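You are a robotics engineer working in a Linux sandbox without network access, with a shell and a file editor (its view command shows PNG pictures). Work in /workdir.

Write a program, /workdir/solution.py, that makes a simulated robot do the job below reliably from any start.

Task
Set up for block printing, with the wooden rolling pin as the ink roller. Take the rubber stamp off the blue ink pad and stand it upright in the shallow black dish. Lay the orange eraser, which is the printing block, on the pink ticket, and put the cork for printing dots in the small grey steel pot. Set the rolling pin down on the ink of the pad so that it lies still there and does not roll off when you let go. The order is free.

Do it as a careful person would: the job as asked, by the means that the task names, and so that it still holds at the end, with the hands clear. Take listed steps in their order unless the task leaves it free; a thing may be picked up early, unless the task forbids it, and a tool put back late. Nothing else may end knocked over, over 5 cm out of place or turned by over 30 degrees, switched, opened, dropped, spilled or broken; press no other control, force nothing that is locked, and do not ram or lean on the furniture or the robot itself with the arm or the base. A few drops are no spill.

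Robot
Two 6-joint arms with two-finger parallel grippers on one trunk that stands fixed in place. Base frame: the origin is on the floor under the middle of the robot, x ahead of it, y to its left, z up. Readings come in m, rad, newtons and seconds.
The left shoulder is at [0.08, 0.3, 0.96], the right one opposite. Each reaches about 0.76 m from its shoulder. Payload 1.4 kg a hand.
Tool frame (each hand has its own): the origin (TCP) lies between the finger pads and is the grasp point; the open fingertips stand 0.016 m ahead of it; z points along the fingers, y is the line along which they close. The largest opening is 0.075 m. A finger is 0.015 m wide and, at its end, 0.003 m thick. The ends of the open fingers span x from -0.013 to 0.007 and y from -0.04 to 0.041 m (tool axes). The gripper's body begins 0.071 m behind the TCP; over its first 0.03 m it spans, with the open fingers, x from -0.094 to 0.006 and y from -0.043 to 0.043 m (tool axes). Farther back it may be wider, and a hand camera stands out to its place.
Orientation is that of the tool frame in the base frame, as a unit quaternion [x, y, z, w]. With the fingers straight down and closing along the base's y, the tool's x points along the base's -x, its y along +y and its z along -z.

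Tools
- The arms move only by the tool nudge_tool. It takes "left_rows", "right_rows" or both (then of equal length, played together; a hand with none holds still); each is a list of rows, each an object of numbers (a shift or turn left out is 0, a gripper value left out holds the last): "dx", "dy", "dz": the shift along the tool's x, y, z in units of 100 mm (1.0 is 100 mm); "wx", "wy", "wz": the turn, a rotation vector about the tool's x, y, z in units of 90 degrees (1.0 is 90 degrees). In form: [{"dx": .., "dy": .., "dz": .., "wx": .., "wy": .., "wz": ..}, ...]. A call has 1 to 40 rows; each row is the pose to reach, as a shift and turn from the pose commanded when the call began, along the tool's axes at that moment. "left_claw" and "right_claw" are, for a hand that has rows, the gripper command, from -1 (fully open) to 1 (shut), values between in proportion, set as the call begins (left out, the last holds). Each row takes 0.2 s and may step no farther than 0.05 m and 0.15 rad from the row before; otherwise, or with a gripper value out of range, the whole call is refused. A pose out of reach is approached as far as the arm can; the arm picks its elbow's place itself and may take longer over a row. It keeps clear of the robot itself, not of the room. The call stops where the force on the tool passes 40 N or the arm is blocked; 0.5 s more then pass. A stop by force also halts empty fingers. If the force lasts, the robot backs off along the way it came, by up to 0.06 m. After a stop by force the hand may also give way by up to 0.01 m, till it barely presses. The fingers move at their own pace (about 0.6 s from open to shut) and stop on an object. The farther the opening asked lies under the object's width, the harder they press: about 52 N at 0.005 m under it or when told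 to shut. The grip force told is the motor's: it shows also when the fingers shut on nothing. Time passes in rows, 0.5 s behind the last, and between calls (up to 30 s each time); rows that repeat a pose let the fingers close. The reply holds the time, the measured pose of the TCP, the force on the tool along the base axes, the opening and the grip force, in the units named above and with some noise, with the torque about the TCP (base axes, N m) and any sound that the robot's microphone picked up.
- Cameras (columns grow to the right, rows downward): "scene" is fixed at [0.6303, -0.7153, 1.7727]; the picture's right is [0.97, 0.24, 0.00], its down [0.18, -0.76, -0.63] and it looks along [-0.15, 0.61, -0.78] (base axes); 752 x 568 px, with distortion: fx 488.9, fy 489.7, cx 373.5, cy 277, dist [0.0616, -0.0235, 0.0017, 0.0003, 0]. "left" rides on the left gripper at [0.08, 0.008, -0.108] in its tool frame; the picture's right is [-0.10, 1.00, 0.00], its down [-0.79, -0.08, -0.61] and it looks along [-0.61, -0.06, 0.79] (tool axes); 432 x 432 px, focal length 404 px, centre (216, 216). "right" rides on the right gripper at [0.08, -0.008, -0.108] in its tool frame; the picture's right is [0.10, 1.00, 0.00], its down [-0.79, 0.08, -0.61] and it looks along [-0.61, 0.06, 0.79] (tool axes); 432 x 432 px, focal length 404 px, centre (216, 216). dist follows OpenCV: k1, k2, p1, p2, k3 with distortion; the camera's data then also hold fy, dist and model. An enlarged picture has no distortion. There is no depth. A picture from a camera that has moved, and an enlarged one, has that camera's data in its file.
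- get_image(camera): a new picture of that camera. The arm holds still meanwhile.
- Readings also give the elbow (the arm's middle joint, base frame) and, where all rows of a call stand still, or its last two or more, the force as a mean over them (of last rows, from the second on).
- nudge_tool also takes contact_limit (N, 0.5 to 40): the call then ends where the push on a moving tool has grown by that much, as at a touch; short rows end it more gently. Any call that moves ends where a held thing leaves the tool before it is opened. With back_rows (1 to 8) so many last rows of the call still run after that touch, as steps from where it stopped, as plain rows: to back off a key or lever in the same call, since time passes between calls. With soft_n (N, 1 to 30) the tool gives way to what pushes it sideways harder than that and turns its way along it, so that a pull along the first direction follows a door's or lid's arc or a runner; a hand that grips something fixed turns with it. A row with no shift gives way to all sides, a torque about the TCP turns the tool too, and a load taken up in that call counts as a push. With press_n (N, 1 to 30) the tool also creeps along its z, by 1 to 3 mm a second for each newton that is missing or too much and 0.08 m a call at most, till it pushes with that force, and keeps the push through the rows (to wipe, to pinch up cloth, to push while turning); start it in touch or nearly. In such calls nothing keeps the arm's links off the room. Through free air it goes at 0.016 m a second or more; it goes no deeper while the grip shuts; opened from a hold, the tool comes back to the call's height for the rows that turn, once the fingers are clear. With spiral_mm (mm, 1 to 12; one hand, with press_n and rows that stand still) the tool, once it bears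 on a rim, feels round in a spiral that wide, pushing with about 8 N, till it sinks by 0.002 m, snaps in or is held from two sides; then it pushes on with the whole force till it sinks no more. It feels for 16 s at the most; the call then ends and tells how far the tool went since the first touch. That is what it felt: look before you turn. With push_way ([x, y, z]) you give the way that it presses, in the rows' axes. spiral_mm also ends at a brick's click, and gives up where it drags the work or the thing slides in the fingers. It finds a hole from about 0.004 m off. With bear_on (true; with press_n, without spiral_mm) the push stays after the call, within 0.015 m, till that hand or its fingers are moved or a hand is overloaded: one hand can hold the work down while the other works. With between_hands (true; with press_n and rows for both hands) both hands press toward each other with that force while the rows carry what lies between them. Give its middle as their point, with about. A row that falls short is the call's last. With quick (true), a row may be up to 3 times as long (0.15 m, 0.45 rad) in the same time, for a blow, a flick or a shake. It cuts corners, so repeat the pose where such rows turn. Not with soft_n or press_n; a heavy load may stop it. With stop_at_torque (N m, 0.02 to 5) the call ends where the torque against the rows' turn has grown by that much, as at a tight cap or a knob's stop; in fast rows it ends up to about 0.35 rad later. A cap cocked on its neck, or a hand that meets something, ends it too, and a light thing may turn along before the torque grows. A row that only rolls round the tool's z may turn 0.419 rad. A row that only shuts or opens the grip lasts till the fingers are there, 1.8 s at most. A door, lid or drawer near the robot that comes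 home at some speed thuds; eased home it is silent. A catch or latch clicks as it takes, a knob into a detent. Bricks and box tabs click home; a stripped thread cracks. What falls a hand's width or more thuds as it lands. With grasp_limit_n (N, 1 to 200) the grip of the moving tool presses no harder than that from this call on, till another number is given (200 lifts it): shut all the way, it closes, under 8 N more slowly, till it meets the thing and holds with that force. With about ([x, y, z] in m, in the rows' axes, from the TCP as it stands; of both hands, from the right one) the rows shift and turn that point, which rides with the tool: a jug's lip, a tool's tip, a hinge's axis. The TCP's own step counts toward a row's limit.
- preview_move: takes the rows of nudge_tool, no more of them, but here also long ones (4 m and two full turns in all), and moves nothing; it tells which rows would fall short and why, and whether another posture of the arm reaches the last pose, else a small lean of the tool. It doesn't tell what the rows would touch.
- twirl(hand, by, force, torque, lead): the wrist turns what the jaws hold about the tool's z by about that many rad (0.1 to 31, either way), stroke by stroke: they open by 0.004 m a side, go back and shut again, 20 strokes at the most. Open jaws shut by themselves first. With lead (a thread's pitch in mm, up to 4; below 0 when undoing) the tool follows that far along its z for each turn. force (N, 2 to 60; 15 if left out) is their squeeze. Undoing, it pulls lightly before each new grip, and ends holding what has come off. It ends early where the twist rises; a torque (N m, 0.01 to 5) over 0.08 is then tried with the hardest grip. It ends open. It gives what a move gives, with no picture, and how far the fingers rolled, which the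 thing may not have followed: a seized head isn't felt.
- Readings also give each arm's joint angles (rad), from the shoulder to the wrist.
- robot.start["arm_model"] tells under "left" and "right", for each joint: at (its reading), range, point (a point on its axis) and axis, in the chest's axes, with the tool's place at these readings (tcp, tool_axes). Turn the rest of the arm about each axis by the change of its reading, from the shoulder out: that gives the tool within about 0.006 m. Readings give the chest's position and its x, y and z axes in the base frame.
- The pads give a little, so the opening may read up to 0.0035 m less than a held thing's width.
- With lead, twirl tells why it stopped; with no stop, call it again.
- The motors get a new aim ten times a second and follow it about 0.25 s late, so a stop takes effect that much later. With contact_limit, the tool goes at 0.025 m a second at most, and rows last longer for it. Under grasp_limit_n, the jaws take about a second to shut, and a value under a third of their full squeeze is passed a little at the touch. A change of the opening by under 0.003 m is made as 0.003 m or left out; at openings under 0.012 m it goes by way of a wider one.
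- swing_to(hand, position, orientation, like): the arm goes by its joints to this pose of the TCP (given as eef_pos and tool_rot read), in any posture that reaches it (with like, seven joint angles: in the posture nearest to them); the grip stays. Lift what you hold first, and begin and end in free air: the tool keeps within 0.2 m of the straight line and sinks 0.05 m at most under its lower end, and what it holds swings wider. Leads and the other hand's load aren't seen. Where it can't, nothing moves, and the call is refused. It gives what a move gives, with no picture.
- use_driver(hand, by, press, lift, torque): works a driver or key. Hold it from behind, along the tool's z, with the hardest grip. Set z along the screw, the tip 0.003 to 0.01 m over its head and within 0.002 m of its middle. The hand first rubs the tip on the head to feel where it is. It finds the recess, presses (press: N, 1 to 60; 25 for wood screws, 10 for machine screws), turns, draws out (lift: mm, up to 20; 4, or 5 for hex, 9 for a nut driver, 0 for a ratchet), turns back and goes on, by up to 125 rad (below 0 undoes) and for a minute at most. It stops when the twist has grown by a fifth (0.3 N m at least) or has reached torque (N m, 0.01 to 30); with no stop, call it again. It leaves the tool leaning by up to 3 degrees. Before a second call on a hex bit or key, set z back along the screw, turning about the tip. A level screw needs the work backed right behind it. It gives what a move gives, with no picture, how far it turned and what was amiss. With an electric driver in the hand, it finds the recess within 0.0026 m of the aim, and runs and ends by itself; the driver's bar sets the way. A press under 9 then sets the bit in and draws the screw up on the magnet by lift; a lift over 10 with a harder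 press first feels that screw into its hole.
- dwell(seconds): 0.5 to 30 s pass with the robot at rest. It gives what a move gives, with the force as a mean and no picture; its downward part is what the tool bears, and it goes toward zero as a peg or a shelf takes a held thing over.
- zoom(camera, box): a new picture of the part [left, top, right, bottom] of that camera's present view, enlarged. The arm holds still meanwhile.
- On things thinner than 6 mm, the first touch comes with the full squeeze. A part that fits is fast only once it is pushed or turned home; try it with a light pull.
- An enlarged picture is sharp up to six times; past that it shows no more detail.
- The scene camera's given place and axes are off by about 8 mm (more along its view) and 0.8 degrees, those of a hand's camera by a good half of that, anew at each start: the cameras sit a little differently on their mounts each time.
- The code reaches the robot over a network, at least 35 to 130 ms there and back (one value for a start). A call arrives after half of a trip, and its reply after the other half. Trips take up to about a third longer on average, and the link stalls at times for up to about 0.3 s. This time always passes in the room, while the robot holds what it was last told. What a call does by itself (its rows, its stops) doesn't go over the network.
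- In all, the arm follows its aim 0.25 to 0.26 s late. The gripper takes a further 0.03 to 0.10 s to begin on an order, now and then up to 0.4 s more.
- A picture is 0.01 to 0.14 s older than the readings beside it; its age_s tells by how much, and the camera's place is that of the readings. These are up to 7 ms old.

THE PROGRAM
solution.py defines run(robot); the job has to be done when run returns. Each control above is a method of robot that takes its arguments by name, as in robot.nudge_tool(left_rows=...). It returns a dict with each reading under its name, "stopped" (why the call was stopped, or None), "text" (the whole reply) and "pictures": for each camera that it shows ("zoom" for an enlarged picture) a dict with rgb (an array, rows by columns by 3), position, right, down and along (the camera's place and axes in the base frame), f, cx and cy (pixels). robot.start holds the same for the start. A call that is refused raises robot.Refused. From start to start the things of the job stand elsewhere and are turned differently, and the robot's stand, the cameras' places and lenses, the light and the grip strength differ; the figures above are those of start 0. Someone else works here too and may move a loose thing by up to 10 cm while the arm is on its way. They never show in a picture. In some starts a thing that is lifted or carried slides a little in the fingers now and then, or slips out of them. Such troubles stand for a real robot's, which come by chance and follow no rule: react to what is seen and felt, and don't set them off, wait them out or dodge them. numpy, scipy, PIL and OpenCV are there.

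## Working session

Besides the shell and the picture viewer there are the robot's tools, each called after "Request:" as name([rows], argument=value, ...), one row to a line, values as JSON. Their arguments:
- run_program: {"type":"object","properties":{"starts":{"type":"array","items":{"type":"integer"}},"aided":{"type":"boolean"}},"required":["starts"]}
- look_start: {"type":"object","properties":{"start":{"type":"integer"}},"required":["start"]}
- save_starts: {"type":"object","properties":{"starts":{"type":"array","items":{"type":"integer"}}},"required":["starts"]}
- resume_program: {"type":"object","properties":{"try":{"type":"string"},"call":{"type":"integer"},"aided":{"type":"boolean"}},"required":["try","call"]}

Start 0 reads:
time: 0.0
left_eef_pos: [0.3059, 0.3005, 0.8851]
left_tool_rot: [0.003, 1.0, 0.004, 0.002]
left_ft_force: [-0.9, -0.7, -0.2]
left_ft_torque: [0.07, 0.01, -0.02]
left_finger_gap: 0.075
left_gripper_force: 0.0
left_joint angles: [0.003, 0.136, 0.0, 2.065, 0.937, 1.58, -0.003]
left_elbow: [0.116, 0.2999, 1.2216]
right_eef_pos: [0.3001, -0.2457, 0.8849]
right_tool_rot: [0.0, 1.0, -0.002, 0.004]
right_ft_force: [0.5, -0.8, 0.8]
right_ft_torque: [0.01, 0.0, 0.02]
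right_finger_gap: 0.075
right_gripper_force: 0.1
right_joint angles: [0.192, 0.131, 0.0, 2.072, 0.934, 1.576, 0.192]
right_elbow: [0.1139, -0.29, 1.2221]
chest position: [0.0, -0.0001, 0.9601]
chest axes: [[1.0, 0.0, 0.0], [0.0, 1.0, 0.0], [0.0, 0.0, 1.0]]
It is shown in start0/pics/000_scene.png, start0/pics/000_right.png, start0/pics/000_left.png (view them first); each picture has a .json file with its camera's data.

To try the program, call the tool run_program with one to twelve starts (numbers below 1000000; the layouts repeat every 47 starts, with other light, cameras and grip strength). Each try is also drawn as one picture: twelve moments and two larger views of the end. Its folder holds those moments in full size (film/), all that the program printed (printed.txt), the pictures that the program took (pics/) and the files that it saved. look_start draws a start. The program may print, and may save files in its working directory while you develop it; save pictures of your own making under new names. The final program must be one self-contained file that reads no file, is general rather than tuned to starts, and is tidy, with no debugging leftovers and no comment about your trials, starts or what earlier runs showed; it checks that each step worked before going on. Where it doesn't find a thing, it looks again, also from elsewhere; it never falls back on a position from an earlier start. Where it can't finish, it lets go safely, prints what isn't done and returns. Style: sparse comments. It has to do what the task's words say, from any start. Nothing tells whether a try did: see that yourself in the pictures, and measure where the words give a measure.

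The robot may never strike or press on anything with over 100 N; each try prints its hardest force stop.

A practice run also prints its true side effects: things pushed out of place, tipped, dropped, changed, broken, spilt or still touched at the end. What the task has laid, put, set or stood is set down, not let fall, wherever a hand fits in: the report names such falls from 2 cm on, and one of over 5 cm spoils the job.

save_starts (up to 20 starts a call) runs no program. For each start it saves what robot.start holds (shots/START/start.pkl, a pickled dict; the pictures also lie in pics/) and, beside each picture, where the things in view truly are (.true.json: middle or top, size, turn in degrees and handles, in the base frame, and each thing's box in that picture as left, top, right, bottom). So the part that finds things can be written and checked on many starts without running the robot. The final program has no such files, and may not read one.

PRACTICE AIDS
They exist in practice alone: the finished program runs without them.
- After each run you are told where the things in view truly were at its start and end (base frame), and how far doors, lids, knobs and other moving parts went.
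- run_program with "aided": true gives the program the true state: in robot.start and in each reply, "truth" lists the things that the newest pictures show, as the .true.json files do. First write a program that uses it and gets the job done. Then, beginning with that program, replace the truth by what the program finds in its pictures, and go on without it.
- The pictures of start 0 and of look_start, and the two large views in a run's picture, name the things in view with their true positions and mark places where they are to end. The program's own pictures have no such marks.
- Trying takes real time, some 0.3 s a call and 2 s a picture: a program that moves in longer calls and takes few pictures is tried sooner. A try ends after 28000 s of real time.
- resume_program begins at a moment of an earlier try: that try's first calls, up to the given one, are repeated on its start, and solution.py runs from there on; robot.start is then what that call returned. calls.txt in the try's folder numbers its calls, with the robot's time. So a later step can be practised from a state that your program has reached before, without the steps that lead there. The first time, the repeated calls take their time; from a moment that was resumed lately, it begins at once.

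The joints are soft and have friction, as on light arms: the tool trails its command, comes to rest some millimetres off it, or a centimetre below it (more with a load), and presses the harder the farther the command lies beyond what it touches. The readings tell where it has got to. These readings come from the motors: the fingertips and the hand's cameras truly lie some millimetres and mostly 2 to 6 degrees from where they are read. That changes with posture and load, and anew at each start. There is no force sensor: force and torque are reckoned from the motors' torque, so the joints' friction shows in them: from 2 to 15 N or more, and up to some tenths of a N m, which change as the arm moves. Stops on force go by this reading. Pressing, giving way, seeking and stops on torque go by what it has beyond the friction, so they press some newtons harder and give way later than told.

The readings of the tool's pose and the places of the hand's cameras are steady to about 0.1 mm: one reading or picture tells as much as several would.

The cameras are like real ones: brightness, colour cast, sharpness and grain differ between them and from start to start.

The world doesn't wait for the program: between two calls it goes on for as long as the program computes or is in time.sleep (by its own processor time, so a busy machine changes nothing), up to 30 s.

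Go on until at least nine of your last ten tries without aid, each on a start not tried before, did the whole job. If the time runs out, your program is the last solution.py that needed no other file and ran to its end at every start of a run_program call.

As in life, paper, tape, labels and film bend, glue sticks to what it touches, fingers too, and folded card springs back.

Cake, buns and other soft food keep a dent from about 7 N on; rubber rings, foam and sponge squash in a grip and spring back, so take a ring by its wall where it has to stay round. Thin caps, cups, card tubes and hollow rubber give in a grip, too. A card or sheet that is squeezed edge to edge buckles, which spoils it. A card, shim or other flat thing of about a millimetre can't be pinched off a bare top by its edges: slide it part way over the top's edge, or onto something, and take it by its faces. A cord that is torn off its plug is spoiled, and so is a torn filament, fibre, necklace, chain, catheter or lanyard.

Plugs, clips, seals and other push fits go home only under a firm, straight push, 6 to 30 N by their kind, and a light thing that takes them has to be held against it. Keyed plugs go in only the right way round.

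```bash
cd /workdir; ls -laR . | head -50; cat start0/pics/*.json; nproc; free -g; python3 -c "import cv2, scipy, numpy, sys; print(cv2.__version__, scipy.__version__, numpy.__version__, sys.version)"; pip list 2>/dev/null
```

```text
.:
total 16
drwxr-xr-x  4 agent agent 4096 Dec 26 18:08 .
drwxr-xr-x 22 root  root  4096 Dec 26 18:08 ..
drwxr-xr-x  2 agent agent 4096 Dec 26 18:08 pics
drwxr-xr-x  3 agent agent 4096 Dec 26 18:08 start0

./pics:
total 8
drwxr-xr-x 2 agent agent 4096 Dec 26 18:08 .
drwxr-xr-x 4 agent agent 4096 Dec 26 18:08 ..

./start0:
total 12
drwxr-xr-x 3 agent agent 4096 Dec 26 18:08 .
drwxr-xr-x 4 agent agent 4096 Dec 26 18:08 ..
drwxr-xr-x 2 agent agent 4096 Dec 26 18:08 pics

./start0/pics:
total 1088
drwxr-xr-x 2 agent agent   4096 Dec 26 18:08 .
drwxr-xr-x 3 agent agent   4096 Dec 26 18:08 ..
-rw-r--r-- 1 agent agent    198 Jan  1  1970 000_left.json
-rw-r--r-- 1 agent agent 209505 Jan  1  1970 000_left.png
-rw-r--r-- 1 agent agent    199 Jan  1  1970 000_right.json
-rw-r--r-- 1 agent agent 273928 Jan  1  1970 000_right.png
-rw-r--r-- 1 agent agent    275 Jan  1  1970 000_scene.json
-rw-r--r-- 1 agent agent 603503 Jan  1  1970 000_scene.png
{"position": [0.2274, 0.309, 0.9929], "right": [0.1049, 0.9944, 0.0092], "down": [0.7841, -0.0885, 0.6142], "along": [0.6116, -0.0573, -0.7891], "f": 404.1, "cx": 216.0, "cy": 216.0, "age_s": 0.029}{"position": [0.2186, -0.2523, 0.9924], "right": [-0.0971, 0.9953, -0.0031], "down": [0.783, 0.0783, 0.6172], "along": [0.6144, 0.0575, -0.7868], "f": 404.1, "cx": 216.0, "cy": 216.0, "age_s": 0.019}{"position": [0.6303, -0.7153, 1.7727], "right": [0.9718, 0.2357, 0.0], "down": [0.1837, -0.7573, -0.6267], "along": [-0.1477, 0.609, -0.7793], "f": 488.9, "cx": 373.5, "cy": 277.0, "fy": 489.7, "dist": [0.0616, -0.0235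, 0.0017, 0.0003, 0], "model": "radial", "age_s": 0.068}2
               total        used        free      shared  buff/cache   available
Mem:               3           0           3           0           0           3
Swap:              0           0           0
4.12.0 1.16.1 2.3.5 3.13.15 (main, Aug  5 2026, 12:25:43) [GCC 15.3.0]
```

View /workdir/start0/pics/000_scene.png

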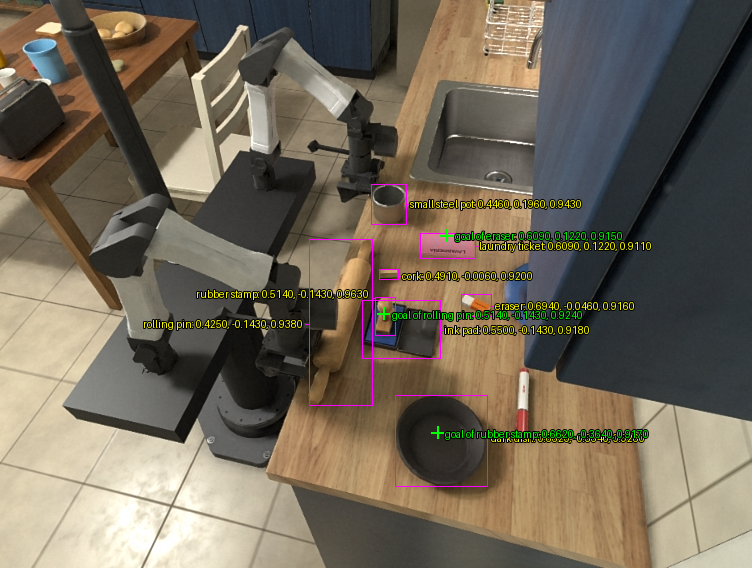

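View /workdir/start0/pics/000_right.png

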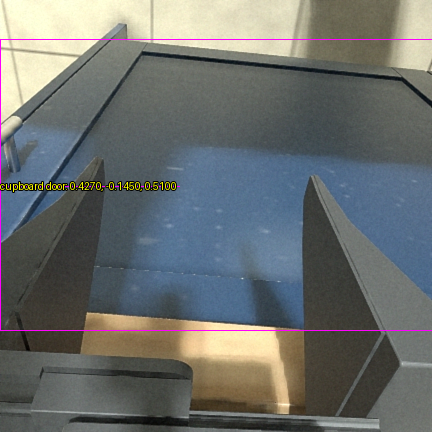

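View /workdir/start0/pics/000_left.png

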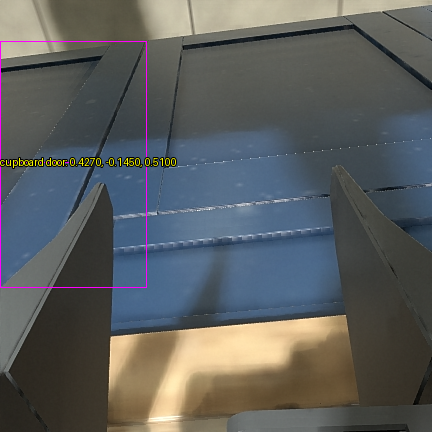

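Request:
save_starts(starts=[0,1,2,3,4,5,6,7,8,9,10,11,12,13,14,15,16,17,18,19])

```text
shots/0: start.pkl, pics/000_scene.true.json, pics/000_right.true.json, pics/000_left.true.json
shots/1: start.pkl, pics/000_scene.true.json, pics/000_right.true.json, pics/000_left.true.json
shots/2: start.pkl, pics/000_scene.true.json, pics/000_right.true.json, pics/000_left.true.json
shots/3: start.pkl, pics/000_scene.true.json, pics/000_right.true.json, pics/000_left.true.json
shots/4: start.pkl, pics/000_scene.true.json, pics/000_right.true.json, pics/000_left.true.json
shots/5: start.pkl, pics/000_scene.true.json, pics/000_right.true.json, pics/000_left.true.json
shots/6: start.pkl, pics/000_scene.true.json, pics/000_right.true.json, pics/000_left.true.json
shots/7: start.pkl, pics/000_scene.true.json, pics/000_right.true.json, pics/000_left.true.json
shots/8: start.pkl, pics/000_scene.true.json, pics/000_right.true.json, pics/000_left.true.json
shots/9: start.pkl, pics/000_scene.true.json, pics/000_right.true.json, pics/000_left.true.json
shots/10: start.pkl, pics/000_scene.true.json, pics/000_right.true.json, pics/000_left.true.json
shots/11: start.pkl, pics/000_scene.true.json, pics/000_right.true.json, pics/000_left.true.json
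shots/12: start.pkl, pics/000_scene.true.json, pics/000_right.true.json, pics/000_left.true.json
shots/13: start.pkl, pics/000_scene.true.json, pics/000_right.true.json, pics/000_left.true.json
shots/14: start.pkl, pics/000_scene.true.json, pics/000_right.true.json, pics/000_left.true.json
shots/15: start.pkl, pics/000_scene.true.json, pics/000_right.true.json, pics/000_left.true.json
shots/16: start.pkl, pics/000_scene.true.json, pics/000_right.true.json, pics/000_left.true.json
shots/17: start.pkl, pics/000_scene.true.json, pics/000_right.true.json, pics/000_left.true.json
shots/18: start.pkl, pics/000_scene.true.json, pics/000_right.true.json, pics/000_left.true.json
shots/19: start.pkl, pics/000_scene.true.json, pics/000_right.true.json, pics/000_left.true.json
```

Request:
look_start(start=1)

```text
time: 0.0
left_eef_pos: [0.3055, 0.3003, 1.0332]
left_tool_rot: [-0.001, 1.0, -0.003, 0.001]
left_ft_force: [0.3, 0.5, 0.2]
left_ft_torque: [0.0, -0.01, -0.01]
left_finger_gap: 0.075
left_gripper_force: 0.1
left_joint angles: [-0.005, 0.084, 0.0, 1.525, 1.531, 1.566, -0.003]
left_elbow: [0.1019, 0.2999, 1.223]
right_eef_pos: [0.238, -0.4608, 1.0335]
right_tool_rot: [0.003, 1.0, 0.002, 0.003]
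right_ft_force: [-0.1, -0.5, -0.2]
right_ft_torque: [-0.01, 0.0, -0.01]
right_finger_gap: 0.075
right_gripper_force: 0.0
right_joint angles: [-0.632, 0.024, 0.0, 1.585, 1.529, 1.566, -0.627]
right_elbow: [0.0821, -0.3161, 1.2239]
chest position: [0.0001, 0.0001, 0.9601]
chest axes: [[1.0, 0.0, 0.0], [0.0, 1.0, 0.0], [0.0, 0.0, 1.0]]
pictures: runs/002_start1/pics/000_scene.png, runs/002_start1/pics/000_right.png, runs/002_start1/pics/000_left.png
```

```bash
cd /workdir; ls shots/0 shots/0/pics; cat shots/0/pics/000_scene.true.json; echo; cat shots/1/pics/000_scene.true.json; python3 -c "
import pickle
d=pickle.load(open('shots/0/start.pkl','rb'))
for k,v in d.items():
    if k=='pictures':
        for c,p in v.items(): print(c,{a:(b if a!='rgb' else b.shape) for a,b in p.items()})
    else: print(k,':',v)
"
```

```text
shots/0:
pics
start.pkl

shots/0/pics:
000_left.json
000_left.png
000_left.true.json
000_right.json
000_right.png
000_right.true.json
000_scene.json
000_scene.png
000_scene.true.json
{"time_s": 0.0, "things": [{"name": "rubber stamp", "centre": [0.514, -0.143, 0.963], "size": [0.062, 0.032, 0.078], "yaw": -90.0, "tilt": 0, "foot_top_z": [0.924, 1.002], "handles": [[0.514, -0.143, 0.985]], "box": [375, 297, 395, 335]}, {"name": "dark dish", "centre": [0.662, -0.364, 0.926], "size": [0.15, 0.15, 0.032], "yaw": -154.0, "tilt": 0, "foot_top_z": [0.91, 0.942], "box": [395, 395, 487, 486]}, {"name": "eraser", "centre": [0.694, -0.046, 0.916], "size": [0.062, 0.022, 0.012], "yaw": 161.0, "tilt": 0, "foot_top_z": [0.91, 0.922], "box": [461, 294, 491, 316]}, {"name": "laundry ticket", "centre": [0.609, 0.122, 0.911], "size": [0.127, 0.076, 0.002], "yaw": -172.0, "tilt": 0, "foot_top_z": [0.91, 0.912], "box": [420, 233, 475, 258]}, {"name": "cork", "centre": [0.491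, -0.006, 0.92], "size": [0.019, 0.04, 0.022], "yaw": 106.0, "tilt": 30, "foot_top_z": [0.905, 0.934], "box": [379, 269, 398, 279]}, {"name": "small steel pot", "centre": [0.446, 0.196, 0.943], "size": [0.08, 0.08, 0.065], "yaw": 119.0, "tilt": 0, "foot_top_z": [0.91, 0.975], "box": [371, 184, 406, 224]}, {"name": "rolling pin", "centre": [0.425, -0.143, 0.938], "size": [0.42, 0.055, 0.055], "yaw": -90.0, "tilt": 0, "foot_top_z": [0.91, 0.965], "handles": [[0.425, 0.027, 0.938], [0.426, -0.313, 0.938]], "box": [309, 239, 372, 405]}, {"name": "ink pad", "top": [0.514, -0.143, 0.924], "size": [0.096, 0.058], "yaw": -90.0}, {"name": "ink pad", "centre": [0.55, -0.143, 0.918], "size": [0.11, 0.144, 0.016], "yaw": -90.0, "tilt": 0, "foot_top_z": [0.91, 0.926], "box": [362, 300, 440, 358]}, {"name": "cupboard door", "centre": [0.427, -0.145, 0.51], "handles": [[0.38, -0.423, 0.746]], "moves": "turns", "axis": [0.0, 0.0, -1.0], "pivot": [0.418, 0.17, 0.509], "now": 0.0, "shut_open": [0.0, 94.0]}]}
{"time_s": 0.0, "things": [{"name": "rubber stamp", "centre": [0.514, -0.177, 0.963], "size": [0.062, 0.032, 0.078], "yaw": -90.0, "tilt": 0, "foot_top_z": [0.924, 1.002], "handles": [[0.514, -0.177, 0.985]], "box": [400, 341, 430, 392]}, {"name": "dark dish", "centre": [0.668, -0.329, 0.926], "size": [0.15, 0.15, 0.032], "yaw": -87.0, "tilt": 0, "foot_top_z": [0.91, 0.942], "box": [493, 392, 611, 504]}, {"name": "eraser", "centre": [0.689, 0.148, 0.916], "size": [0.062, 0.022, 0.012], "yaw": -155.0, "tilt": 0, "foot_top_z": [0.91, 0.922], "box": [445, 190, 478, 216]}, {"name": "laundry ticket", "centre": [0.574, 0.044, 0.911], "size": [0.127, 0.076, 0.002], "yaw": 128.0, "tilt": 0, "foot_top_z": [0.91, 0.912], "box": [374, 227, 458, 291]}, {"name": "cork", "centre": [0.504, -0.078, 0.921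], "size": [0.019, 0.04, 0.022], "yaw": -6.0, "tilt": 0, "foot_top_z": [0.91, 0.932], "box": [386, 307, 400, 335]}, {"name": "small steel pot", "centre": [0.439, 0.106, 0.943], "size": [0.08, 0.08, 0.065], "yaw": -16.0, "tilt": 0, "foot_top_z": [0.91, 0.975], "box": [306, 202, 356, 260]}, {"name": "rolling pin", "centre": [0.406, -0.184, 0.938], "size": [0.42, 0.055, 0.055], "yaw": -92.0, "tilt": 0, "foot_top_z": [0.91, 0.965], "handles": [[0.413, -0.014, 0.938], [0.399, -0.354, 0.938]], "box": [315, 270, 380, 539]}, {"name": "ink pad", "top": [0.514, -0.177, 0.924], "size": [0.096, 0.058], "yaw": -90.0}, {"name": "ink pad", "centre": [0.55, -0.177, 0.918], "size": [0.11, 0.144, 0.016], "yaw": -90.0, "tilt": 0, "foot_top_z": [0.91, 0.926], "box": [383, 332, 493, 414]}]}stopped : None
text : time: 0.0
left_eef_pos: [0.3059, 0.3005, 0.8851]
left_tool_rot: [0.003, 1.0, 0.004, 0.002]
left_ft_force: [-0.9, -0.7, -0.2]
left_ft_torque: [0.07, 0.01, -0.02]
left_finger_gap: 0.075
left_gripper_force: 0.0
left_joint angles: [0.003, 0.136, 0.0, 2.065, 0.937, 1.58, -0.003]
left_elbow: [0.116, 0.2999, 1.2216]
right_eef_pos: [0.3001, -0.2457, 0.8849]
right_tool_rot: [0.0, 1.0, -0.002, 0.004]
right_ft_force: [0.5, -0.8, 0.8]
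right_ft_torque: [0.01, 0.0, 0.02]
right_finger_gap: 0.075
right_gripper_force: 0.1
right_joint angles: [0.192, 0.131, 0.0, 2.072, 0.934, 1.576, 0.192]
right_elbow: [0.1139, -0.29, 1.2221]
chest position: [0.0, -0.0001, 0.9601]
chest axes: [[1.0, 0.0, 0.0], [0.0, 1.0, 0.0], [0.0, 0.0, 1.0]]
time : 0.0
left_eef_pos : [0.3059, 0.3005, 0.8851]
left_tool_rot : [0.003, 1.0, 0.004, 0.002]
left_ft_force : [-0.9, -0.7, -0.2]
left_ft_torque : [0.07, 0.01, -0.02]
left_finger_gap : 0.075
left_gripper_force : 0.0
left_joint angles : [0.003, 0.136, 0.0, 2.065, 0.937, 1.58, -0.003]
left_elbow : [0.116, 0.2999, 1.2216]
right_eef_pos : [0.3001, -0.2457, 0.8849]
right_tool_rot : [0.0, 1.0, -0.002, 0.004]
right_ft_force : [0.5, -0.8, 0.8]
right_ft_torque : [0.01, 0.0, 0.02]
right_finger_gap : 0.075
right_gripper_force : 0.1
right_joint angles : [0.192, 0.131, 0.0, 2.072, 0.934, 1.576, 0.192]
right_elbow : [0.1139, -0.29, 1.2221]
chest position : [0.0, -0.0001, 0.9601]
chest axes : [[1.0, 0.0, 0.0], [0.0, 1.0, 0.0], [0.0, 0.0, 1.0]]
scene {'position': array([ 0.6303, -0.7153,  1.7727]), 'right': array([0.9718, 0.2357, 0.    ]), 'down': array([ 0.1837, -0.7573, -0.6267]), 'along': array([-0.1477,  0.609 , -0.7793]), 'f': 488.9, 'cx': 373.5, 'cy': 277.0, 'fy': 489.7, 'dist': array([ 0.0616, -0.0235,  0.0017,  0.0003,  0.    ]), 'model': 'radial', 'age_s': 0.068, 'rgb': (568, 752, 3)}
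right {'position': array([ 0.2186, -0.2523,  0.9924]), 'right': array([-0.0971,  0.9953, -0.0031]), 'down': array([0.783 , 0.0783, 0.6172]), 'along': array([ 0.6144,  0.0575, -0.7868]), 'f': 404.1, 'cx': 216.0, 'cy': 216.0, 'age_s': 0.019, 'rgb': (432, 432, 3)}
left {'position': array([0.2274, 0.309 , 0.9929]), 'right': array([0.1049, 0.9944, 0.0092]), 'down': array([ 0.7841, -0.0885,  0.6142]), 'along': array([ 0.6116, -0.0573, -0.7891]), 'f': 404.1, 'cx': 216.0, 'cy': 216.0, 'age_s': 0.029, 'rgb': (432, 432, 3)}
arm_model : {'left': {'at': [0.00436, 0.13666, 0.0, 2.06472, 0.93689, 1.579, -0.00314], 'range': [[-2.58309, 3.01942], [-1.53589, 2.05949], [0.0, 0.0], [0.03491, 3.05433], [-1.53589, 1.53589], [0.03491, 3.10669], [-2.05949, 2.05949]], 'point': [[0.06, 0.3, -0.0409], [0.08, 0.2999, 0.0], [0.08, 0.2999, 0.0], [0.116, 0.2997, 0.2615], [0.3492, 0.2987, 0.1656], [0.389, 0.2986, 0.0917], [0.3496, 0.299, 0.0563]], 'axis': [[0.0, 0.0, -1.0], [0.0043, 1.0, 0.0], [0.0, 0.0, 0.0], [0.0043, 1.0, 0.0], [0.0043, 1.0, 0.0], [1.0, -0.0043, 0.0033], [-0.0034, -0.0082, 1.0]], 'slides': [False, False, False, False, False, False, False], 'tcp': [0.306, 0.3004, -0.0749], 'tool_axes': [[-1.0, 0.0075, -0.0033], [0.0075, 0.9999, 0.0082], [0.0034, 0.0082, -1.0]]}, 'right': {'at': [0.19111, 0.13125, 0.0, 2.07136, 0.93358, 1.57516, 0.19146], 'range': [[-2.58309, 3.01942], [-1.53589, 2.05949], [0.0, 0.0], [0.03491, 3.05433], [-1.53589, 1.53589], [0.03491, 3.10669], [-2.05949, 2.05949]], 'point': [[0.06, -0.3, -0.0409], [0.0796, -0.2962, 0.0], [0.0796, -0.2962, 0.0], [0.1135, -0.2896, 0.2617], [0.3424, -0.2453, 0.1655], [0.3816, -0.2378, 0.0917], [0.3431, -0.2454, 0.0562]], 'axis': [[0.0, 0.0, 1.0], [-0.19, 0.9818, 0.0], [0.0, 0.0, 0.0], [-0.19, 0.9818, 0.0], [-0.19, 0.9818, 0.0], [-0.9818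, -0.19, -0.0055], [0.0062, -0.0033, -1.0]], 'slides': [False, False, False, False, False, False, False], 'tcp': [0.2999, -0.2458, -0.0751], 'tool_axes': [[-1.0, 0.0003, -0.0062], [0.0003, 1.0, -0.0033], [0.0062, -0.0033, -1.0]]}}
```

Request:
save_starts(starts=[20,21,22,23,24,25,26,27,28,29,30,31,32,33,34,35,36,37,38,39])

```text
shots/20: start.pkl, pics/000_scene.true.json, pics/000_right.true.json, pics/000_left.true.json
shots/21: start.pkl, pics/000_scene.true.json, pics/000_right.true.json, pics/000_left.true.json
shots/22: start.pkl, pics/000_scene.true.json, pics/000_right.true.json, pics/000_left.true.json
shots/23: start.pkl, pics/000_scene.true.json, pics/000_right.true.json, pics/000_left.true.json
shots/24: start.pkl, pics/000_scene.true.json, pics/000_right.true.json, pics/000_left.true.json
shots/25: start.pkl, pics/000_scene.true.json, pics/000_right.true.json, pics/000_left.true.json
shots/26: start.pkl, pics/000_scene.true.json, pics/000_right.true.json, pics/000_left.true.json
shots/27: start.pkl, pics/000_scene.true.json, pics/000_right.true.json, pics/000_left.true.json
shots/28: start.pkl, pics/000_scene.true.json, pics/000_right.true.json, pics/000_left.true.json
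shots/29: start.pkl, pics/000_scene.true.json, pics/000_right.true.json, pics/000_left.true.json
shots/30: start.pkl, pics/000_scene.true.json, pics/000_right.true.json, pics/000_left.true.json
shots/31: start.pkl, pics/000_scene.true.json, pics/000_right.true.json, pics/000_left.true.json
shots/32: start.pkl, pics/000_scene.true.json, pics/000_right.true.json, pics/000_left.true.json
shots/33: start.pkl, pics/000_scene.true.json, pics/000_right.true.json, pics/000_left.true.json
shots/34: start.pkl, pics/000_scene.true.json, pics/000_right.true.json, pics/000_left.true.json
shots/35: start.pkl, pics/000_scene.true.json, pics/000_right.true.json, pics/000_left.true.json
shots/36: start.pkl, pics/000_scene.true.json, pics/000_right.true.json, pics/000_left.true.json
shots/37: start.pkl, pics/000_scene.true.json, pics/000_right.true.json, pics/000_left.true.json
shots/38: start.pkl, pics/000_scene.true.json, pics/000_right.true.json, pics/000_left.true.json
shots/39: start.pkl, pics/000_scene.true.json, pics/000_right.true.json, pics/000_left.true.json
```

View /workdir/runs/002_start1/pics/000_scene.png

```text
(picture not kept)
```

Request:
save_starts(starts=[40,41,42,43,44,45,46,47,48,49,50,51,52,53,54,55,56,57,58,59])

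```text
shots/40: start.pkl, pics/000_scene.true.json, pics/000_right.true.json, pics/000_left.true.json
shots/41: start.pkl, pics/000_scene.true.json, pics/000_right.true.json, pics/000_left.true.json
shots/42: start.pkl, pics/000_scene.true.json, pics/000_right.true.json, pics/000_left.true.json
shots/43: start.pkl, pics/000_scene.true.json, pics/000_right.true.json, pics/000_left.true.json
shots/44: start.pkl, pics/000_scene.true.json, pics/000_right.true.json, pics/000_left.true.json
shots/45: start.pkl, pics/000_scene.true.json, pics/000_right.true.json, pics/000_left.true.json
shots/46: start.pkl, pics/000_scene.true.json, pics/000_right.true.json, pics/000_left.true.json
shots/47: start.pkl, pics/000_scene.true.json, pics/000_right.true.json, pics/000_left.true.json
shots/48: start.pkl, pics/000_scene.true.json, pics/000_right.true.json, pics/000_left.true.json
shots/49: start.pkl, pics/000_scene.true.json, pics/000_right.true.json, pics/000_left.true.json
shots/50: start.pkl, pics/000_scene.true.json, pics/000_right.true.json, pics/000_left.true.json
shots/51: start.pkl, pics/000_scene.true.json, pics/000_right.true.json, pics/000_left.true.json
shots/52: start.pkl, pics/000_scene.true.json, pics/000_right.true.json, pics/000_left.true.json
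shots/53: start.pkl, pics/000_scene.true.json, pics/000_right.true.json, pics/000_left.true.json
shots/54: start.pkl, pics/000_scene.true.json, pics/000_right.true.json, pics/000_left.true.json
shots/55: start.pkl, pics/000_scene.true.json, pics/000_right.true.json, pics/000_left.true.json
shots/56: start.pkl, pics/000_scene.true.json, pics/000_right.true.json, pics/000_left.true.json
shots/57: start.pkl, pics/000_scene.true.json, pics/000_right.true.json, pics/000_left.true.json
shots/58: start.pkl, pics/000_scene.true.json, pics/000_right.true.json, pics/000_left.true.json
shots/59: start.pkl, pics/000_scene.true.json, pics/000_right.true.json, pics/000_left.true.json
```

```bash
cd /workdir; cat > tab.py <<'E'
import pickle,json,sys,numpy as np
for s in range(60):
    d=pickle.load(open(f'shots/{s}/start.pkl','rb'))
    T=json.load(open(f'shots/{s}/pics/000_scene.true.json'))['things']
    c=d['pictures']['scene']
    o=f"{s:2d} cam {np.round(c['position'],2)} f{c['f']:.0f} L{np.round(d['left_eef_pos'],2)} R{np.round(d['right_eef_pos'],2)} "
    print(o)
    o='    '
    for t in T:
        if 'centre' in t and 'yaw' in t:
            o+=f"{t['name'].split()[-1]}({t['centre'][0]:.2f},{t['centre'][1]:.2f},{t['yaw']:.0f}) "
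    print(o)
E
python3 tab.py
```

```text
 0 cam [ 0.63 -0.72  1.77] f489 L[0.31 0.3  0.89] R[ 0.3  -0.25  0.88] 
    stamp(0.51,-0.14,-90) dish(0.66,-0.36,-154) eraser(0.69,-0.05,161) ticket(0.61,0.12,-172) cork(0.49,-0.01,106) pot(0.45,0.20,119) pin(0.42,-0.14,-90) pad(0.55,-0.14,-90) 
 1 cam [ 0.36 -0.62  1.82] f635 L[0.31 0.3  1.03] R[ 0.24 -0.46  1.03] 
    stamp(0.51,-0.18,-90) dish(0.67,-0.33,-87) eraser(0.69,0.15,-155) ticket(0.57,0.04,128) cork(0.50,-0.08,-6) pot(0.44,0.11,-16) pin(0.41,-0.18,-92) pad(0.55,-0.18,-90) 
 2 cam [0.48 0.88 2.11] f725 L[0.31 0.3  0.88] R[ 0.31 -0.3   0.88] 
    stamp(0.51,0.08,-90) dish(0.56,-0.19,-100) eraser(0.69,0.25,29) ticket(0.60,0.43,57) cork(0.54,0.26,-149) pot(0.48,0.46,74) pin(0.42,0.08,-90) pad(0.55,0.08,-90) 
 3 cam [ 0.53 -0.94  2.08] f678 L[0.31 0.3  0.88] R[ 0.29 -0.38  0.88] 
    stamp(0.51,-0.14,-90) dish(0.63,-0.39,-51) eraser(0.55,0.16,49) ticket(0.65,0.17,-122) cork(0.61,-0.02,135) pot(0.45,0.28,-32) pin(0.41,-0.13,-90) pad(0.55,-0.14,-90) 
 4 cam [ 0.59 -0.74  1.74] f530 L[0.31 0.3  1.03] R[ 0.24 -0.46  1.03] 
    stamp(0.51,-0.12,-90) dish(0.67,-0.31,67) eraser(0.74,0.16,5) ticket(0.59,0.20,-75) cork(0.40,0.06,51) pot(0.49,0.24,-102) pin(0.42,-0.23,-94) 
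 5 cam [0.58 0.72 1.54] f624 L[0.31 0.3  0.88] R[ 0.3  -0.24  0.88] 
    stamp(0.51,-0.13,-90) dish(0.56,-0.36,-101) eraser(0.58,0.09,119) ticket(0.67,0.16,-177) cork(0.63,-0.02,-11) pot(0.51,0.29,137) pin(0.42,-0.13,-90) pad(0.55,-0.13,-90) 
 6 cam [ 0.78 -0.64  1.58] f545 L[0.31 0.3  0.89] R[ 0.3  -0.24  0.88] 
    stamp(0.51,-0.11,-90) dish(0.55,-0.26,88) eraser(0.66,0.11,-164) ticket(0.62,0.21,47) cork(0.54,0.07,114) pot(0.48,0.23,38) pin(0.42,-0.11,-90) pad(0.55,-0.11,-90) 
 7 cam [0.25 0.63 1.72] f587 L[0.3  0.24 0.89] R[ 0.3  -0.24  0.88] 
    stamp(0.51,-0.11,-90) dish(0.64,-0.32,149) eraser(0.52,0.10,70) ticket(0.58,0.29,-33) cork(0.62,-0.00,-51) pot(0.44,0.25,8) pin(0.42,-0.11,-90) pad(0.55,-0.11,-90) 
 8 cam [0.49 0.73 1.49] f595 L[0.31 0.3  0.89] R[ 0.31 -0.3   0.88] 
    stamp(0.51,-0.10,-90) dish(0.56,-0.27,90) eraser(0.63,0.02,-8) ticket(0.63,0.27,-166) cork(0.50,0.11,-87) pot(0.48,0.22,114) pin(0.42,-0.10,-90) pad(0.55,-0.10,-90) 
 9 cam [ 0.7  -0.82  1.55] f536 L[0.3  0.3  0.89] R[ 0.3  -0.24  0.89] 
    stamp(0.51,-0.14,-90) dish(0.69,-0.33,90) eraser(0.60,-0.03,-13) ticket(0.66,0.21,-76) cork(0.56,0.14,120) pot(0.45,0.24,-19) pin(0.43,-0.14,-90) pad(0.55,-0.14,-90) 
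10 cam [ 0.54 -0.52  1.8 ] f473 L[0.29 0.38 0.88] R[ 0.3  -0.3   0.88] 
    stamp(0.51,0.02,-90) dish(0.60,-0.23,56) eraser(0.70,0.16,-63) ticket(0.67,0.35,151) cork(0.59,0.26,5) pot(0.48,0.38,82) pin(0.41,0.09,-88) pad(0.55,0.02,-90) 
11 cam [ 0.55 -0.57  1.81] f485 L[0.3  0.3  0.89] R[ 0.31 -0.3   0.88] 
    stamp(0.51,-0.14,-90) dish(0.64,-0.30,-94) eraser(0.67,-0.03,132) ticket(0.61,0.11,111) cork(0.51,0.16,-169) pot(0.46,0.28,-73) pin(0.43,-0.06,87) pad(0.55,-0.14,-90) 
12 cam [0.57 0.66 1.73] f571 L[0.3  0.3  0.89] R[ 0.31 -0.3   0.88] 
    stamp(0.51,-0.09,-90) dish(0.67,-0.30,-162) eraser(0.61,0.13,131) ticket(0.62,0.30,-43) cork(0.49,0.08,-171) pot(0.48,0.21,67) pin(0.42,-0.09,-90) pad(0.55,-0.09,-90) 
13 cam [0.68 0.64 1.63] f717 L[0.31 0.3  0.89] R[ 0.31 -0.3   0.88] 
    stamp(0.57,-0.29,-90) dish(0.65,-0.46,-72) eraser(0.72,-0.21,-108) ticket(0.66,0.07,-137) cork(0.55,-0.09,50) pot(0.49,0.09,-37) pin(0.44,-0.25,89) pad(0.61,-0.29,-90) 
14 cam [ 0.24 -0.72  1.6 ] f607 L[0.29 0.38 0.88] R[ 0.29 -0.38  0.88] 
    stamp(0.51,-0.16,-90) dish(0.55,-0.31,-87) eraser(0.66,0.12,139) ticket(0.54,0.01,-97) cork(0.46,0.10,118) pot(0.42,0.23,-93) pin(0.41,-0.15,-86) pad(0.55,-0.16,-90) 
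15 cam [ 0.26 -0.55  1.78] f595 L[0.31 0.3  0.88] R[ 0.29 -0.38  0.88] 
    stamp(0.51,-0.16,-90) dish(0.57,-0.32,-90) eraser(0.67,0.15,104) ticket(0.56,0.06,4) cork(0.66,-0.05,-130) pot(0.47,0.18,3) pin(0.42,-0.15,-86) pad(0.55,-0.16,-90) 
16 cam [0.67 0.68 1.64] f610 L[0.3  0.3  0.88] R[ 0.3  -0.25  0.88] 
    stamp(0.51,-0.12,-90) dish(0.65,-0.30,-134) eraser(0.56,0.08,-125) ticket(0.60,0.27,-120) cork(0.57,-0.00,-69) pot(0.46,0.16,-103) pin(0.42,-0.12,-90) pad(0.55,-0.12,-90) 
17 cam [0.54 0.65 1.83] f536 L[0.31 0.3  0.89] R[ 0.31 -0.3   0.88] 
    stamp(0.57,0.01,-90) dish(0.66,-0.17,69) eraser(0.68,0.15,95) ticket(0.65,0.41,121) cork(0.55,0.10,77) pot(0.46,0.43,62) pin(0.48,0.01,-90) pad(0.60,0.01,-90) 
18 cam [ 0.49 -0.71  1.67] f566 L[0.29 0.38 0.88] R[ 0.31 -0.3   0.88] 
    stamp(0.51,-0.08,-90) dish(0.68,-0.27,87) eraser(0.62,0.14,-26) ticket(0.63,0.28,39) cork(0.50,-0.00,88) pot(0.43,0.28,-35) pin(0.42,-0.08,-90) pad(0.55,-0.08,-90) 
19 cam [ 0.66 -0.54  1.84] f480 L[0.29 0.38 0.89] R[ 0.3  -0.25  0.88] 
    stamp(0.51,-0.13,-90) dish(0.61,-0.31,57) eraser(0.69,0.11,-177) ticket(0.61,0.21,116) cork(0.56,0.09,-78) pot(0.43,0.21,50) pin(0.42,-0.13,-90) pad(0.55,-0.13,-90) 
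20 cam [ 0.4  -0.7   1.72] f577 L[0.29 0.38 0.88] R[ 0.29 -0.38  0.88] 
    stamp(0.55,-0.09,-90) dish(0.64,-0.29,22) eraser(0.64,0.09,4) ticket(0.63,0.18,173) cork(0.59,0.04,-123) pot(0.42,0.27,106) pin(0.43,-0.07,-97) pad(0.58,-0.09,-90) 
21 cam [ 0.64 -0.69  1.51] f566 L[0.31 0.3  0.89] R[ 0.31 -0.3   0.88] 
    stamp(0.51,0.01,-90) dish(0.59,-0.17,-76) eraser(0.51,0.14,-175) ticket(0.62,0.32,-85) cork(0.60,0.11,-30) pot(0.46,0.29,-66) pin(0.42,0.01,-90) pad(0.55,0.01,-90) 
22 cam [ 0.09 -0.57  1.72] f601 L[0.3  0.3  0.89] R[ 0.31 -0.3   0.88] 
    stamp(0.56,-0.09,-90) dish(0.61,-0.29,-104) eraser(0.66,0.09,-40) ticket(0.60,0.29,111) cork(0.54,0.15,-54) pot(0.45,0.18,142) pin(0.46,-0.10,-89) pad(0.60,-0.09,-90) 
23 cam [0.55 0.82 1.57] f592 L[0.31 0.3  0.88] R[ 0.29 -0.38  0.88] 
    stamp(0.51,-0.02,-90) dish(0.65,-0.26,40) eraser(0.67,0.08,-108) ticket(0.62,0.33,64) cork(0.51,0.15,-145) pot(0.51,0.34,81) pin(0.42,-0.05,87) pad(0.55,-0.02,-90) 
24 cam [ 0.32 -0.72  1.65] f583 L[0.31 0.3  0.89] R[ 0.31 -0.3   0.88] 
    stamp(0.55,-0.09,-90) dish(0.62,-0.28,112) eraser(0.56,-0.00,176) ticket(0.62,0.26,95) cork(0.54,0.15,54) pot(0.48,0.33,-159) pin(0.46,-0.15,91) pad(0.58,-0.09,-90) 
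25 cam [ 0.47 -0.68  1.62] f642 L[0.29 0.38 0.89] R[ 0.31 -0.3   0.88] 
    stamp(0.51,-0.02,-90) dish(0.69,-0.17,174) eraser(0.68,0.16,172) ticket(0.64,0.30,83) cork(0.49,0.15,-24) pot(0.42,0.27,123) pin(0.42,-0.02,-90) pad(0.55,-0.02,-90) 
26 cam [ 0.08 -0.4   1.84] f654 L[0.31 0.3  0.88] R[ 0.31 -0.3   0.88] 
    stamp(0.59,-0.14,-90) dish(0.67,-0.32,-173) eraser(0.70,-0.02,-59) ticket(0.64,0.23,1) cork(0.59,-0.03,147) pot(0.45,0.16,-34) pin(0.50,-0.14,-90) pad(0.62,-0.14,-90) 
27 cam [0.36 0.57 1.79] f599 L[0.29 0.37 0.89] R[ 0.31 -0.3   0.88] 
    stamp(0.51,-0.03,-90) dish(0.57,-0.22,-118) eraser(0.67,0.10,-20) ticket(0.57,0.28,-127) cork(0.55,0.14,-36) pot(0.43,0.29,-1) pin(0.42,-0.03,-90) pad(0.55,-0.03,-90) 
28 cam [0.59 0.59 1.7 ] f596 L[0.3  0.24 0.88] R[ 0.3  -0.25  0.88] 
    stamp(0.51,-0.13,-90) dish(0.58,-0.34,-150) eraser(0.64,-0.02,138) ticket(0.61,0.23,178) cork(0.53,-0.01,-21) pot(0.44,0.25,160) pin(0.42,-0.13,-90) pad(0.55,-0.13,-90) 
29 cam [0.56 0.64 1.68] f576 L[0.31 0.3  0.88] R[ 0.3  -0.25  0.88] 
    stamp(0.51,-0.14,-90) dish(0.67,-0.31,75) eraser(0.66,0.11,-101) ticket(0.67,0.24,-49) cork(0.50,-0.01,15) pot(0.55,0.10,154) pin(0.42,-0.14,-90) pad(0.55,-0.14,-90) 
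30 cam [0.51 0.68 1.64] f565 L[0.31 0.3  0.88] R[ 0.3  -0.24  0.88] 
    stamp(0.51,-0.15,-90) dish(0.65,-0.37,95) eraser(0.63,-0.00,-128) ticket(0.65,0.23,60) cork(0.52,-0.03,133) pot(0.47,0.26,172) pin(0.42,-0.15,-90) pad(0.55,-0.15,-90) 
31 cam [0.22 0.85 1.9 ] f765 L[0.3  0.3  0.88] R[ 0.3  -0.24  0.88] 
    stamp(0.51,-0.15,-90) dish(0.61,-0.31,-85) eraser(0.65,-0.05,-177) ticket(0.65,0.22,178) cork(0.49,-0.06,106) pot(0.53,0.23,-129) pin(0.42,-0.15,-90) pad(0.55,-0.15,-90) 
32 cam [0.73 0.89 1.56] f671 L[0.24 0.46 1.03] R[ 0.31 -0.3   0.88] 
    stamp(0.51,0.12,-90) dish(0.55,-0.13,96) eraser(0.72,0.21,82) ticket(0.62,0.40,-152) cork(0.51,0.25,120) pot(0.42,0.49,144) pin(0.40,0.20,-91) 
33 cam [ 0.74 -0.85  1.55] f504 L[0.31 0.3  0.88] R[ 0.3  -0.24  0.88] 
    stamp(0.51,-0.16,-90) dish(0.63,-0.40,84) eraser(0.66,0.04,77) ticket(0.63,0.17,-5) cork(0.63,-0.02,84) pot(0.48,0.26,-20) pin(0.42,-0.16,-90) pad(0.55,-0.16,-90) 
34 cam [ 0.53 -0.64  1.66] f505 L[0.3  0.25 0.89] R[ 0.31 -0.3   0.88] 
    stamp(0.51,-0.03,-90) dish(0.57,-0.24,-1) eraser(0.66,0.14,-36) ticket(0.58,0.27,95) cork(0.55,0.10,-59) pot(0.42,0.33,164) pin(0.42,-0.03,-90) pad(0.55,-0.03,-90) 
35 cam [ 0.51 -0.94  1.65] f601 L[0.31 0.3  0.88] R[ 0.27 -0.58  0.89] 
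    stamp(0.51,-0.25,-90) dish(0.61,-0.41,-79) eraser(0.70,-0.16,40) ticket(0.68,0.10,88) cork(0.55,-0.08,45) pot(0.48,0.16,-9) pin(0.42,-0.25,-90) pad(0.55,-0.25,-90) 
36 cam [ 0.49 -0.49  1.81] f570 L[0.31 0.3  0.88] R[ 0.31 -0.3   0.88] 
    stamp(0.51,-0.01,-90) dish(0.65,-0.19,58) eraser(0.65,0.15,68) ticket(0.52,0.39,8) cork(0.57,0.09,83) pot(0.57,0.26,-71) pin(0.42,-0.01,-90) pad(0.55,-0.01,-90) 
37 cam [0.19 0.37 1.82] f706 L[0.31 0.3  0.88] R[ 0.3  -0.24  0.88] 
    stamp(0.51,-0.12,-90) dish(0.67,-0.30,-69) eraser(0.64,0.03,142) ticket(0.65,0.20,-115) cork(0.56,0.01,-59) pot(0.52,0.16,-72) pin(0.42,-0.12,-90) pad(0.55,-0.12,-90) 
38 cam [ 0.37 -0.69  1.74] f584 L[0.3  0.25 0.88] R[ 0.29 -0.38  0.88] 
    stamp(0.51,-0.09,-90) dish(0.59,-0.31,132) eraser(0.67,0.06,-66) ticket(0.61,0.18,76) cork(0.47,0.17,177) pot(0.43,0.26,15) pin(0.40,-0.09,-92) pad(0.55,-0.09,-90) 
39 cam [0.52 0.56 1.82] f581 L[0.31 0.3  0.88] R[ 0.29 -0.38  0.88] 
    stamp(0.51,-0.06,-90) dish(0.61,-0.30,173) eraser(0.63,0.05,86) ticket(0.68,0.24,69) cork(0.48,0.09,-135) pot(0.47,0.34,-20) pin(0.41,-0.10,-88) pad(0.55,-0.06,-90) 
40 cam [ 0.27 -0.7   1.81] f592 L[0.29 0.38 0.89] R[ 0.31 -0.3   0.88] 
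    stamp(0.51,-0.09,-90) dish(0.60,-0.39,-135) eraser(0.58,0.07,-46) ticket(0.65,0.23,122) cork(0.47,0.16,-72) pot(0.41,0.25,78) pin(0.42,-0.09,-90) pad(0.55,-0.09,-90) 
41 cam [ 0.31 -0.79  1.64] f596 L[0.31 0.3  1.03] R[ 0.24 -0.46  1.03] 
    stamp(0.51,-0.19,-90) dish(0.62,-0.34,92) eraser(0.61,-0.10,15) ticket(0.66,0.04,172) cork(0.52,0.01,-141) pot(0.52,0.20,-47) pin(0.40,-0.20,90) pad(0.55,-0.19,-90) 
42 cam [ 0.31 -0.83  1.77] f650 L[0.3  0.3  0.89] R[ 0.24 -0.59  0.89] 
    stamp(0.51,-0.27,-90) dish(0.57,-0.43,-90) eraser(0.70,-0.17,133) ticket(0.66,0.02,97) cork(0.51,-0.16,61) pot(0.53,0.08,-95) pin(0.43,-0.27,-90) pad(0.55,-0.27,-90) 
43 cam [0.08 0.95 1.86] f765 L[0.3  0.25 0.88] R[ 0.29 -0.38  0.88] 
    stamp(0.51,-0.07,-90) dish(0.66,-0.25,-15) eraser(0.65,0.11,120) ticket(0.58,0.28,149) cork(0.62,0.18,-70) pot(0.43,0.35,7) pin(0.42,-0.10,-94) pad(0.55,-0.07,-90) 
44 cam [ 0.35 -0.65  1.65] f596 L[0.3  0.25 0.88] R[ 0.31 -0.3   0.89] 
    stamp(0.51,-0.04,-90) dish(0.64,-0.20,82) eraser(0.70,0.13,102) ticket(0.57,0.25,113) cork(0.57,0.16,170) pot(0.44,0.29,61) pin(0.42,-0.08,96) pad(0.55,-0.04,-90) 
45 cam [ 0.37 -1.04  1.91] f765 L[0.31 0.3  1.03] R[ 0.24 -0.46  1.04] 
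    stamp(0.51,-0.16,-90) dish(0.57,-0.31,-2) eraser(0.75,-0.05,7) ticket(0.64,0.24,-86) cork(0.56,-0.02,73) pot(0.48,0.26,177) pin(0.41,-0.21,94) pad(0.55,-0.16,-90) 
46 cam [0.48 0.76 1.74] f589 L[0.31 0.3  0.88] R[ 0.3  -0.25  0.88] 
    stamp(0.55,0.01,-90) dish(0.67,-0.20,-168) eraser(0.67,0.13,-146) ticket(0.62,0.34,107) cork(0.49,0.22,-82) pot(0.48,0.43,100) pin(0.42,-0.04,88) pad(0.58,0.01,-90) 
47 cam [ 0.61 -0.68  1.81] f490 L[0.31 0.3  0.89] R[ 0.3  -0.24  0.88] 
    stamp(0.51,-0.14,-90) dish(0.66,-0.36,-154) eraser(0.69,-0.05,161) ticket(0.61,0.12,-172) cork(0.49,-0.01,106) pot(0.45,0.20,119) pin(0.42,-0.14,-90) pad(0.55,-0.14,-90) 
48 cam [-0.01 -0.57  1.69] f556 L[0.31 0.3  1.03] R[ 0.24 -0.46  1.03] 
    stamp(0.51,-0.18,-90) dish(0.67,-0.33,-87) eraser(0.69,0.15,-155) ticket(0.57,0.04,128) cork(0.50,-0.08,-6) pot(0.44,0.11,-16) pin(0.41,-0.18,-92) pad(0.55,-0.18,-90) 
49 cam [ 0.68 -0.67  1.56] f533 L[0.3  0.3  0.88] R[ 0.31 -0.3   0.88] 
    stamp(0.51,0.08,-90) dish(0.56,-0.19,-100) eraser(0.69,0.25,29) ticket(0.60,0.43,57) cork(0.54,0.26,-149) pot(0.48,0.46,74) pin(0.42,0.08,-90) pad(0.55,0.08,-90) 
50 cam [ 0.63 -1.14  1.84] f721 L[0.31 0.3  0.88] R[ 0.29 -0.38  0.88] 
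    stamp(0.51,-0.14,-90) dish(0.63,-0.39,-51) eraser(0.55,0.16,49) ticket(0.65,0.17,-122) cork(0.61,-0.02,135) pot(0.45,0.28,-32) pin(0.41,-0.13,-90) pad(0.55,-0.14,-90) 
51 cam [ 0.36 -0.66  1.79] f529 L[0.31 0.3  1.03] R[ 0.24 -0.46  1.03] 
    stamp(0.51,-0.12,-90) dish(0.67,-0.31,67) eraser(0.74,0.16,5) ticket(0.59,0.20,-75) cork(0.40,0.06,51) pot(0.49,0.24,-102) pin(0.42,-0.23,-94) 
52 cam [ 0.37 -0.63  1.76] f503 L[0.31 0.3  0.88] R[ 0.3  -0.25  0.88] 
    stamp(0.51,-0.13,-90) dish(0.56,-0.36,-101) eraser(0.58,0.09,119) ticket(0.67,0.16,-177) cork(0.63,-0.02,-11) pot(0.51,0.29,137) pin(0.42,-0.13,-90) pad(0.55,-0.13,-90) 
53 cam [ 0.15 -0.53  1.7 ] f567 L[0.31 0.3  0.89] R[ 0.3  -0.24  0.88] 
    stamp(0.51,-0.11,-90) dish(0.55,-0.26,88) eraser(0.66,0.11,-164) ticket(0.62,0.21,47) cork(0.54,0.07,114) pot(0.48,0.23,38) pin(0.42,-0.11,-90) pad(0.55,-0.11,-90) 
54 cam [0.37 0.58 1.8 ] f555 L[0.3  0.25 0.89] R[ 0.3  -0.25  0.88] 
    stamp(0.51,-0.11,-90) dish(0.64,-0.32,149) eraser(0.52,0.10,70) ticket(0.58,0.29,-33) cork(0.62,-0.00,-51) pot(0.44,0.25,10) pin(0.42,-0.11,-90) pad(0.55,-0.11,-90) 
55 cam [ 0.37 -0.74  1.51] f598 L[0.31 0.3  0.89] R[ 0.31 -0.3   0.88] 
    stamp(0.51,-0.10,-90) dish(0.56,-0.27,90) eraser(0.63,0.02,-8) ticket(0.63,0.27,-166) cork(0.50,0.11,-87) pot(0.48,0.22,114) pin(0.42,-0.10,-90) pad(0.55,-0.10,-90) 
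56 cam [ 0.06 -0.48  1.79] f623 L[0.3  0.3  0.89] R[ 0.3  -0.24  0.89] 
    stamp(0.51,-0.14,-90) dish(0.69,-0.33,90) eraser(0.60,-0.03,-13) ticket(0.66,0.21,-76) cork(0.56,0.14,120) pot(0.45,0.24,-19) pin(0.43,-0.14,-90) pad(0.55,-0.14,-90) 
57 cam [0.5  0.63 1.78] f541 L[0.29 0.38 0.88] R[ 0.31 -0.3   0.88] 
    stamp(0.51,0.02,-90) dish(0.60,-0.23,56) eraser(0.70,0.16,-63) ticket(0.67,0.35,151) cork(0.59,0.26,5) pot(0.48,0.38,82) pin(0.41,0.09,-88) pad(0.55,0.02,-90) 
58 cam [-0.05 -0.78  1.96] f765 L[0.3  0.3  0.89] R[ 0.3  -0.3   0.88] 
    stamp(0.51,-0.14,-90) dish(0.64,-0.30,-94) eraser(0.67,-0.03,132) ticket(0.61,0.11,111) cork(0.51,0.16,-169) pot(0.46,0.28,-73) pin(0.43,-0.06,87) pad(0.55,-0.14,-90) 
59 cam [0.14 0.59 1.71] f554 L[0.3  0.3  0.89] R[ 0.31 -0.3   0.88] 
    stamp(0.51,-0.09,-90) dish(0.67,-0.30,-162) eraser(0.61,0.13,131) ticket(0.62,0.30,-43) cork(0.49,0.08,-171) pot(0.48,0.21,67) pin(0.42,-0.09,-90) pad(0.55,-0.09,-90) 
```

```bash
cd /workdir; mkdir -p dev; cat > dev/mont.py <<'E'
import pickle,sys,numpy as np,cv2
def mont(ids,out,cols=3,sc=0.85):
    ims=[]
    for s in ids:
        d=pickle.load(open(f'shots/{s}/start.pkl','rb'))
        im=cv2.cvtColor(d['pictures']['scene']['rgb'],cv2.COLOR_RGB2BGR)
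        im=cv2.resize(im,(int(752*sc),int(568*sc)),interpolation=cv2.INTER_AREA)
        cv2.putText(im,str(s),(10,30),0,1,(0,255,255),2)
        ims.append(im)
    while len(ims)%cols: ims.append(ims[0]*0)
    cv2.imwrite(out,np.vstack([np.hstack(ims[i:i+cols]) for i in range(0,len(ims),cols)]))
mont(range(2,11),'dev/m1.png'); mont(range(11,20),'dev/m2.png'); mont(range(20,29),'dev/m3.png');mont(range(29,38),'dev/m4.png');mont(range(38,47),'dev/m5.png')
E
python3 dev/mont.py; python3 - <<'E'
import json,collections
S=collections.defaultdict(set)
for s in range(60):
    for t in json.load(open(f'/workdir/shots/{s}/pics/000_scene.true.json'))['things']:
        S[t['name']].add((tuple(t.get('size',[])),tuple(t.get('foot_top_z',[])),t.get('tilt')))
for k,v in S.items(): print(k,v)
E
```

```text
rubber stamp {((0.062, 0.032, 0.078), (0.924, 1.002), 0)}
dark dish {((0.15, 0.15, 0.032), (0.91, 0.942), 0)}
eraser {((0.062, 0.022, 0.012), (0.91, 0.922), 0)}
laundry ticket {((0.127, 0.076, 0.002), (0.91, 0.912), 0), ((0.127, 0.076, 0.002), (0.91, 0.916), 2)}
cork {((0.019, 0.04, 0.022), (0.905, 0.934), 30), ((0.019, 0.04, 0.022), (0.91, 0.932), 0)}
small steel pot {((0.08, 0.08, 0.065), (0.91, 0.975), 0)}
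rolling pin {((0.42, 0.055, 0.055), (0.91, 0.965), 0)}
ink pad {((0.096, 0.058), (), None), ((0.11, 0.144, 0.016), (0.91, 0.926), 0)}
cupboard door {((), (), None)}
```

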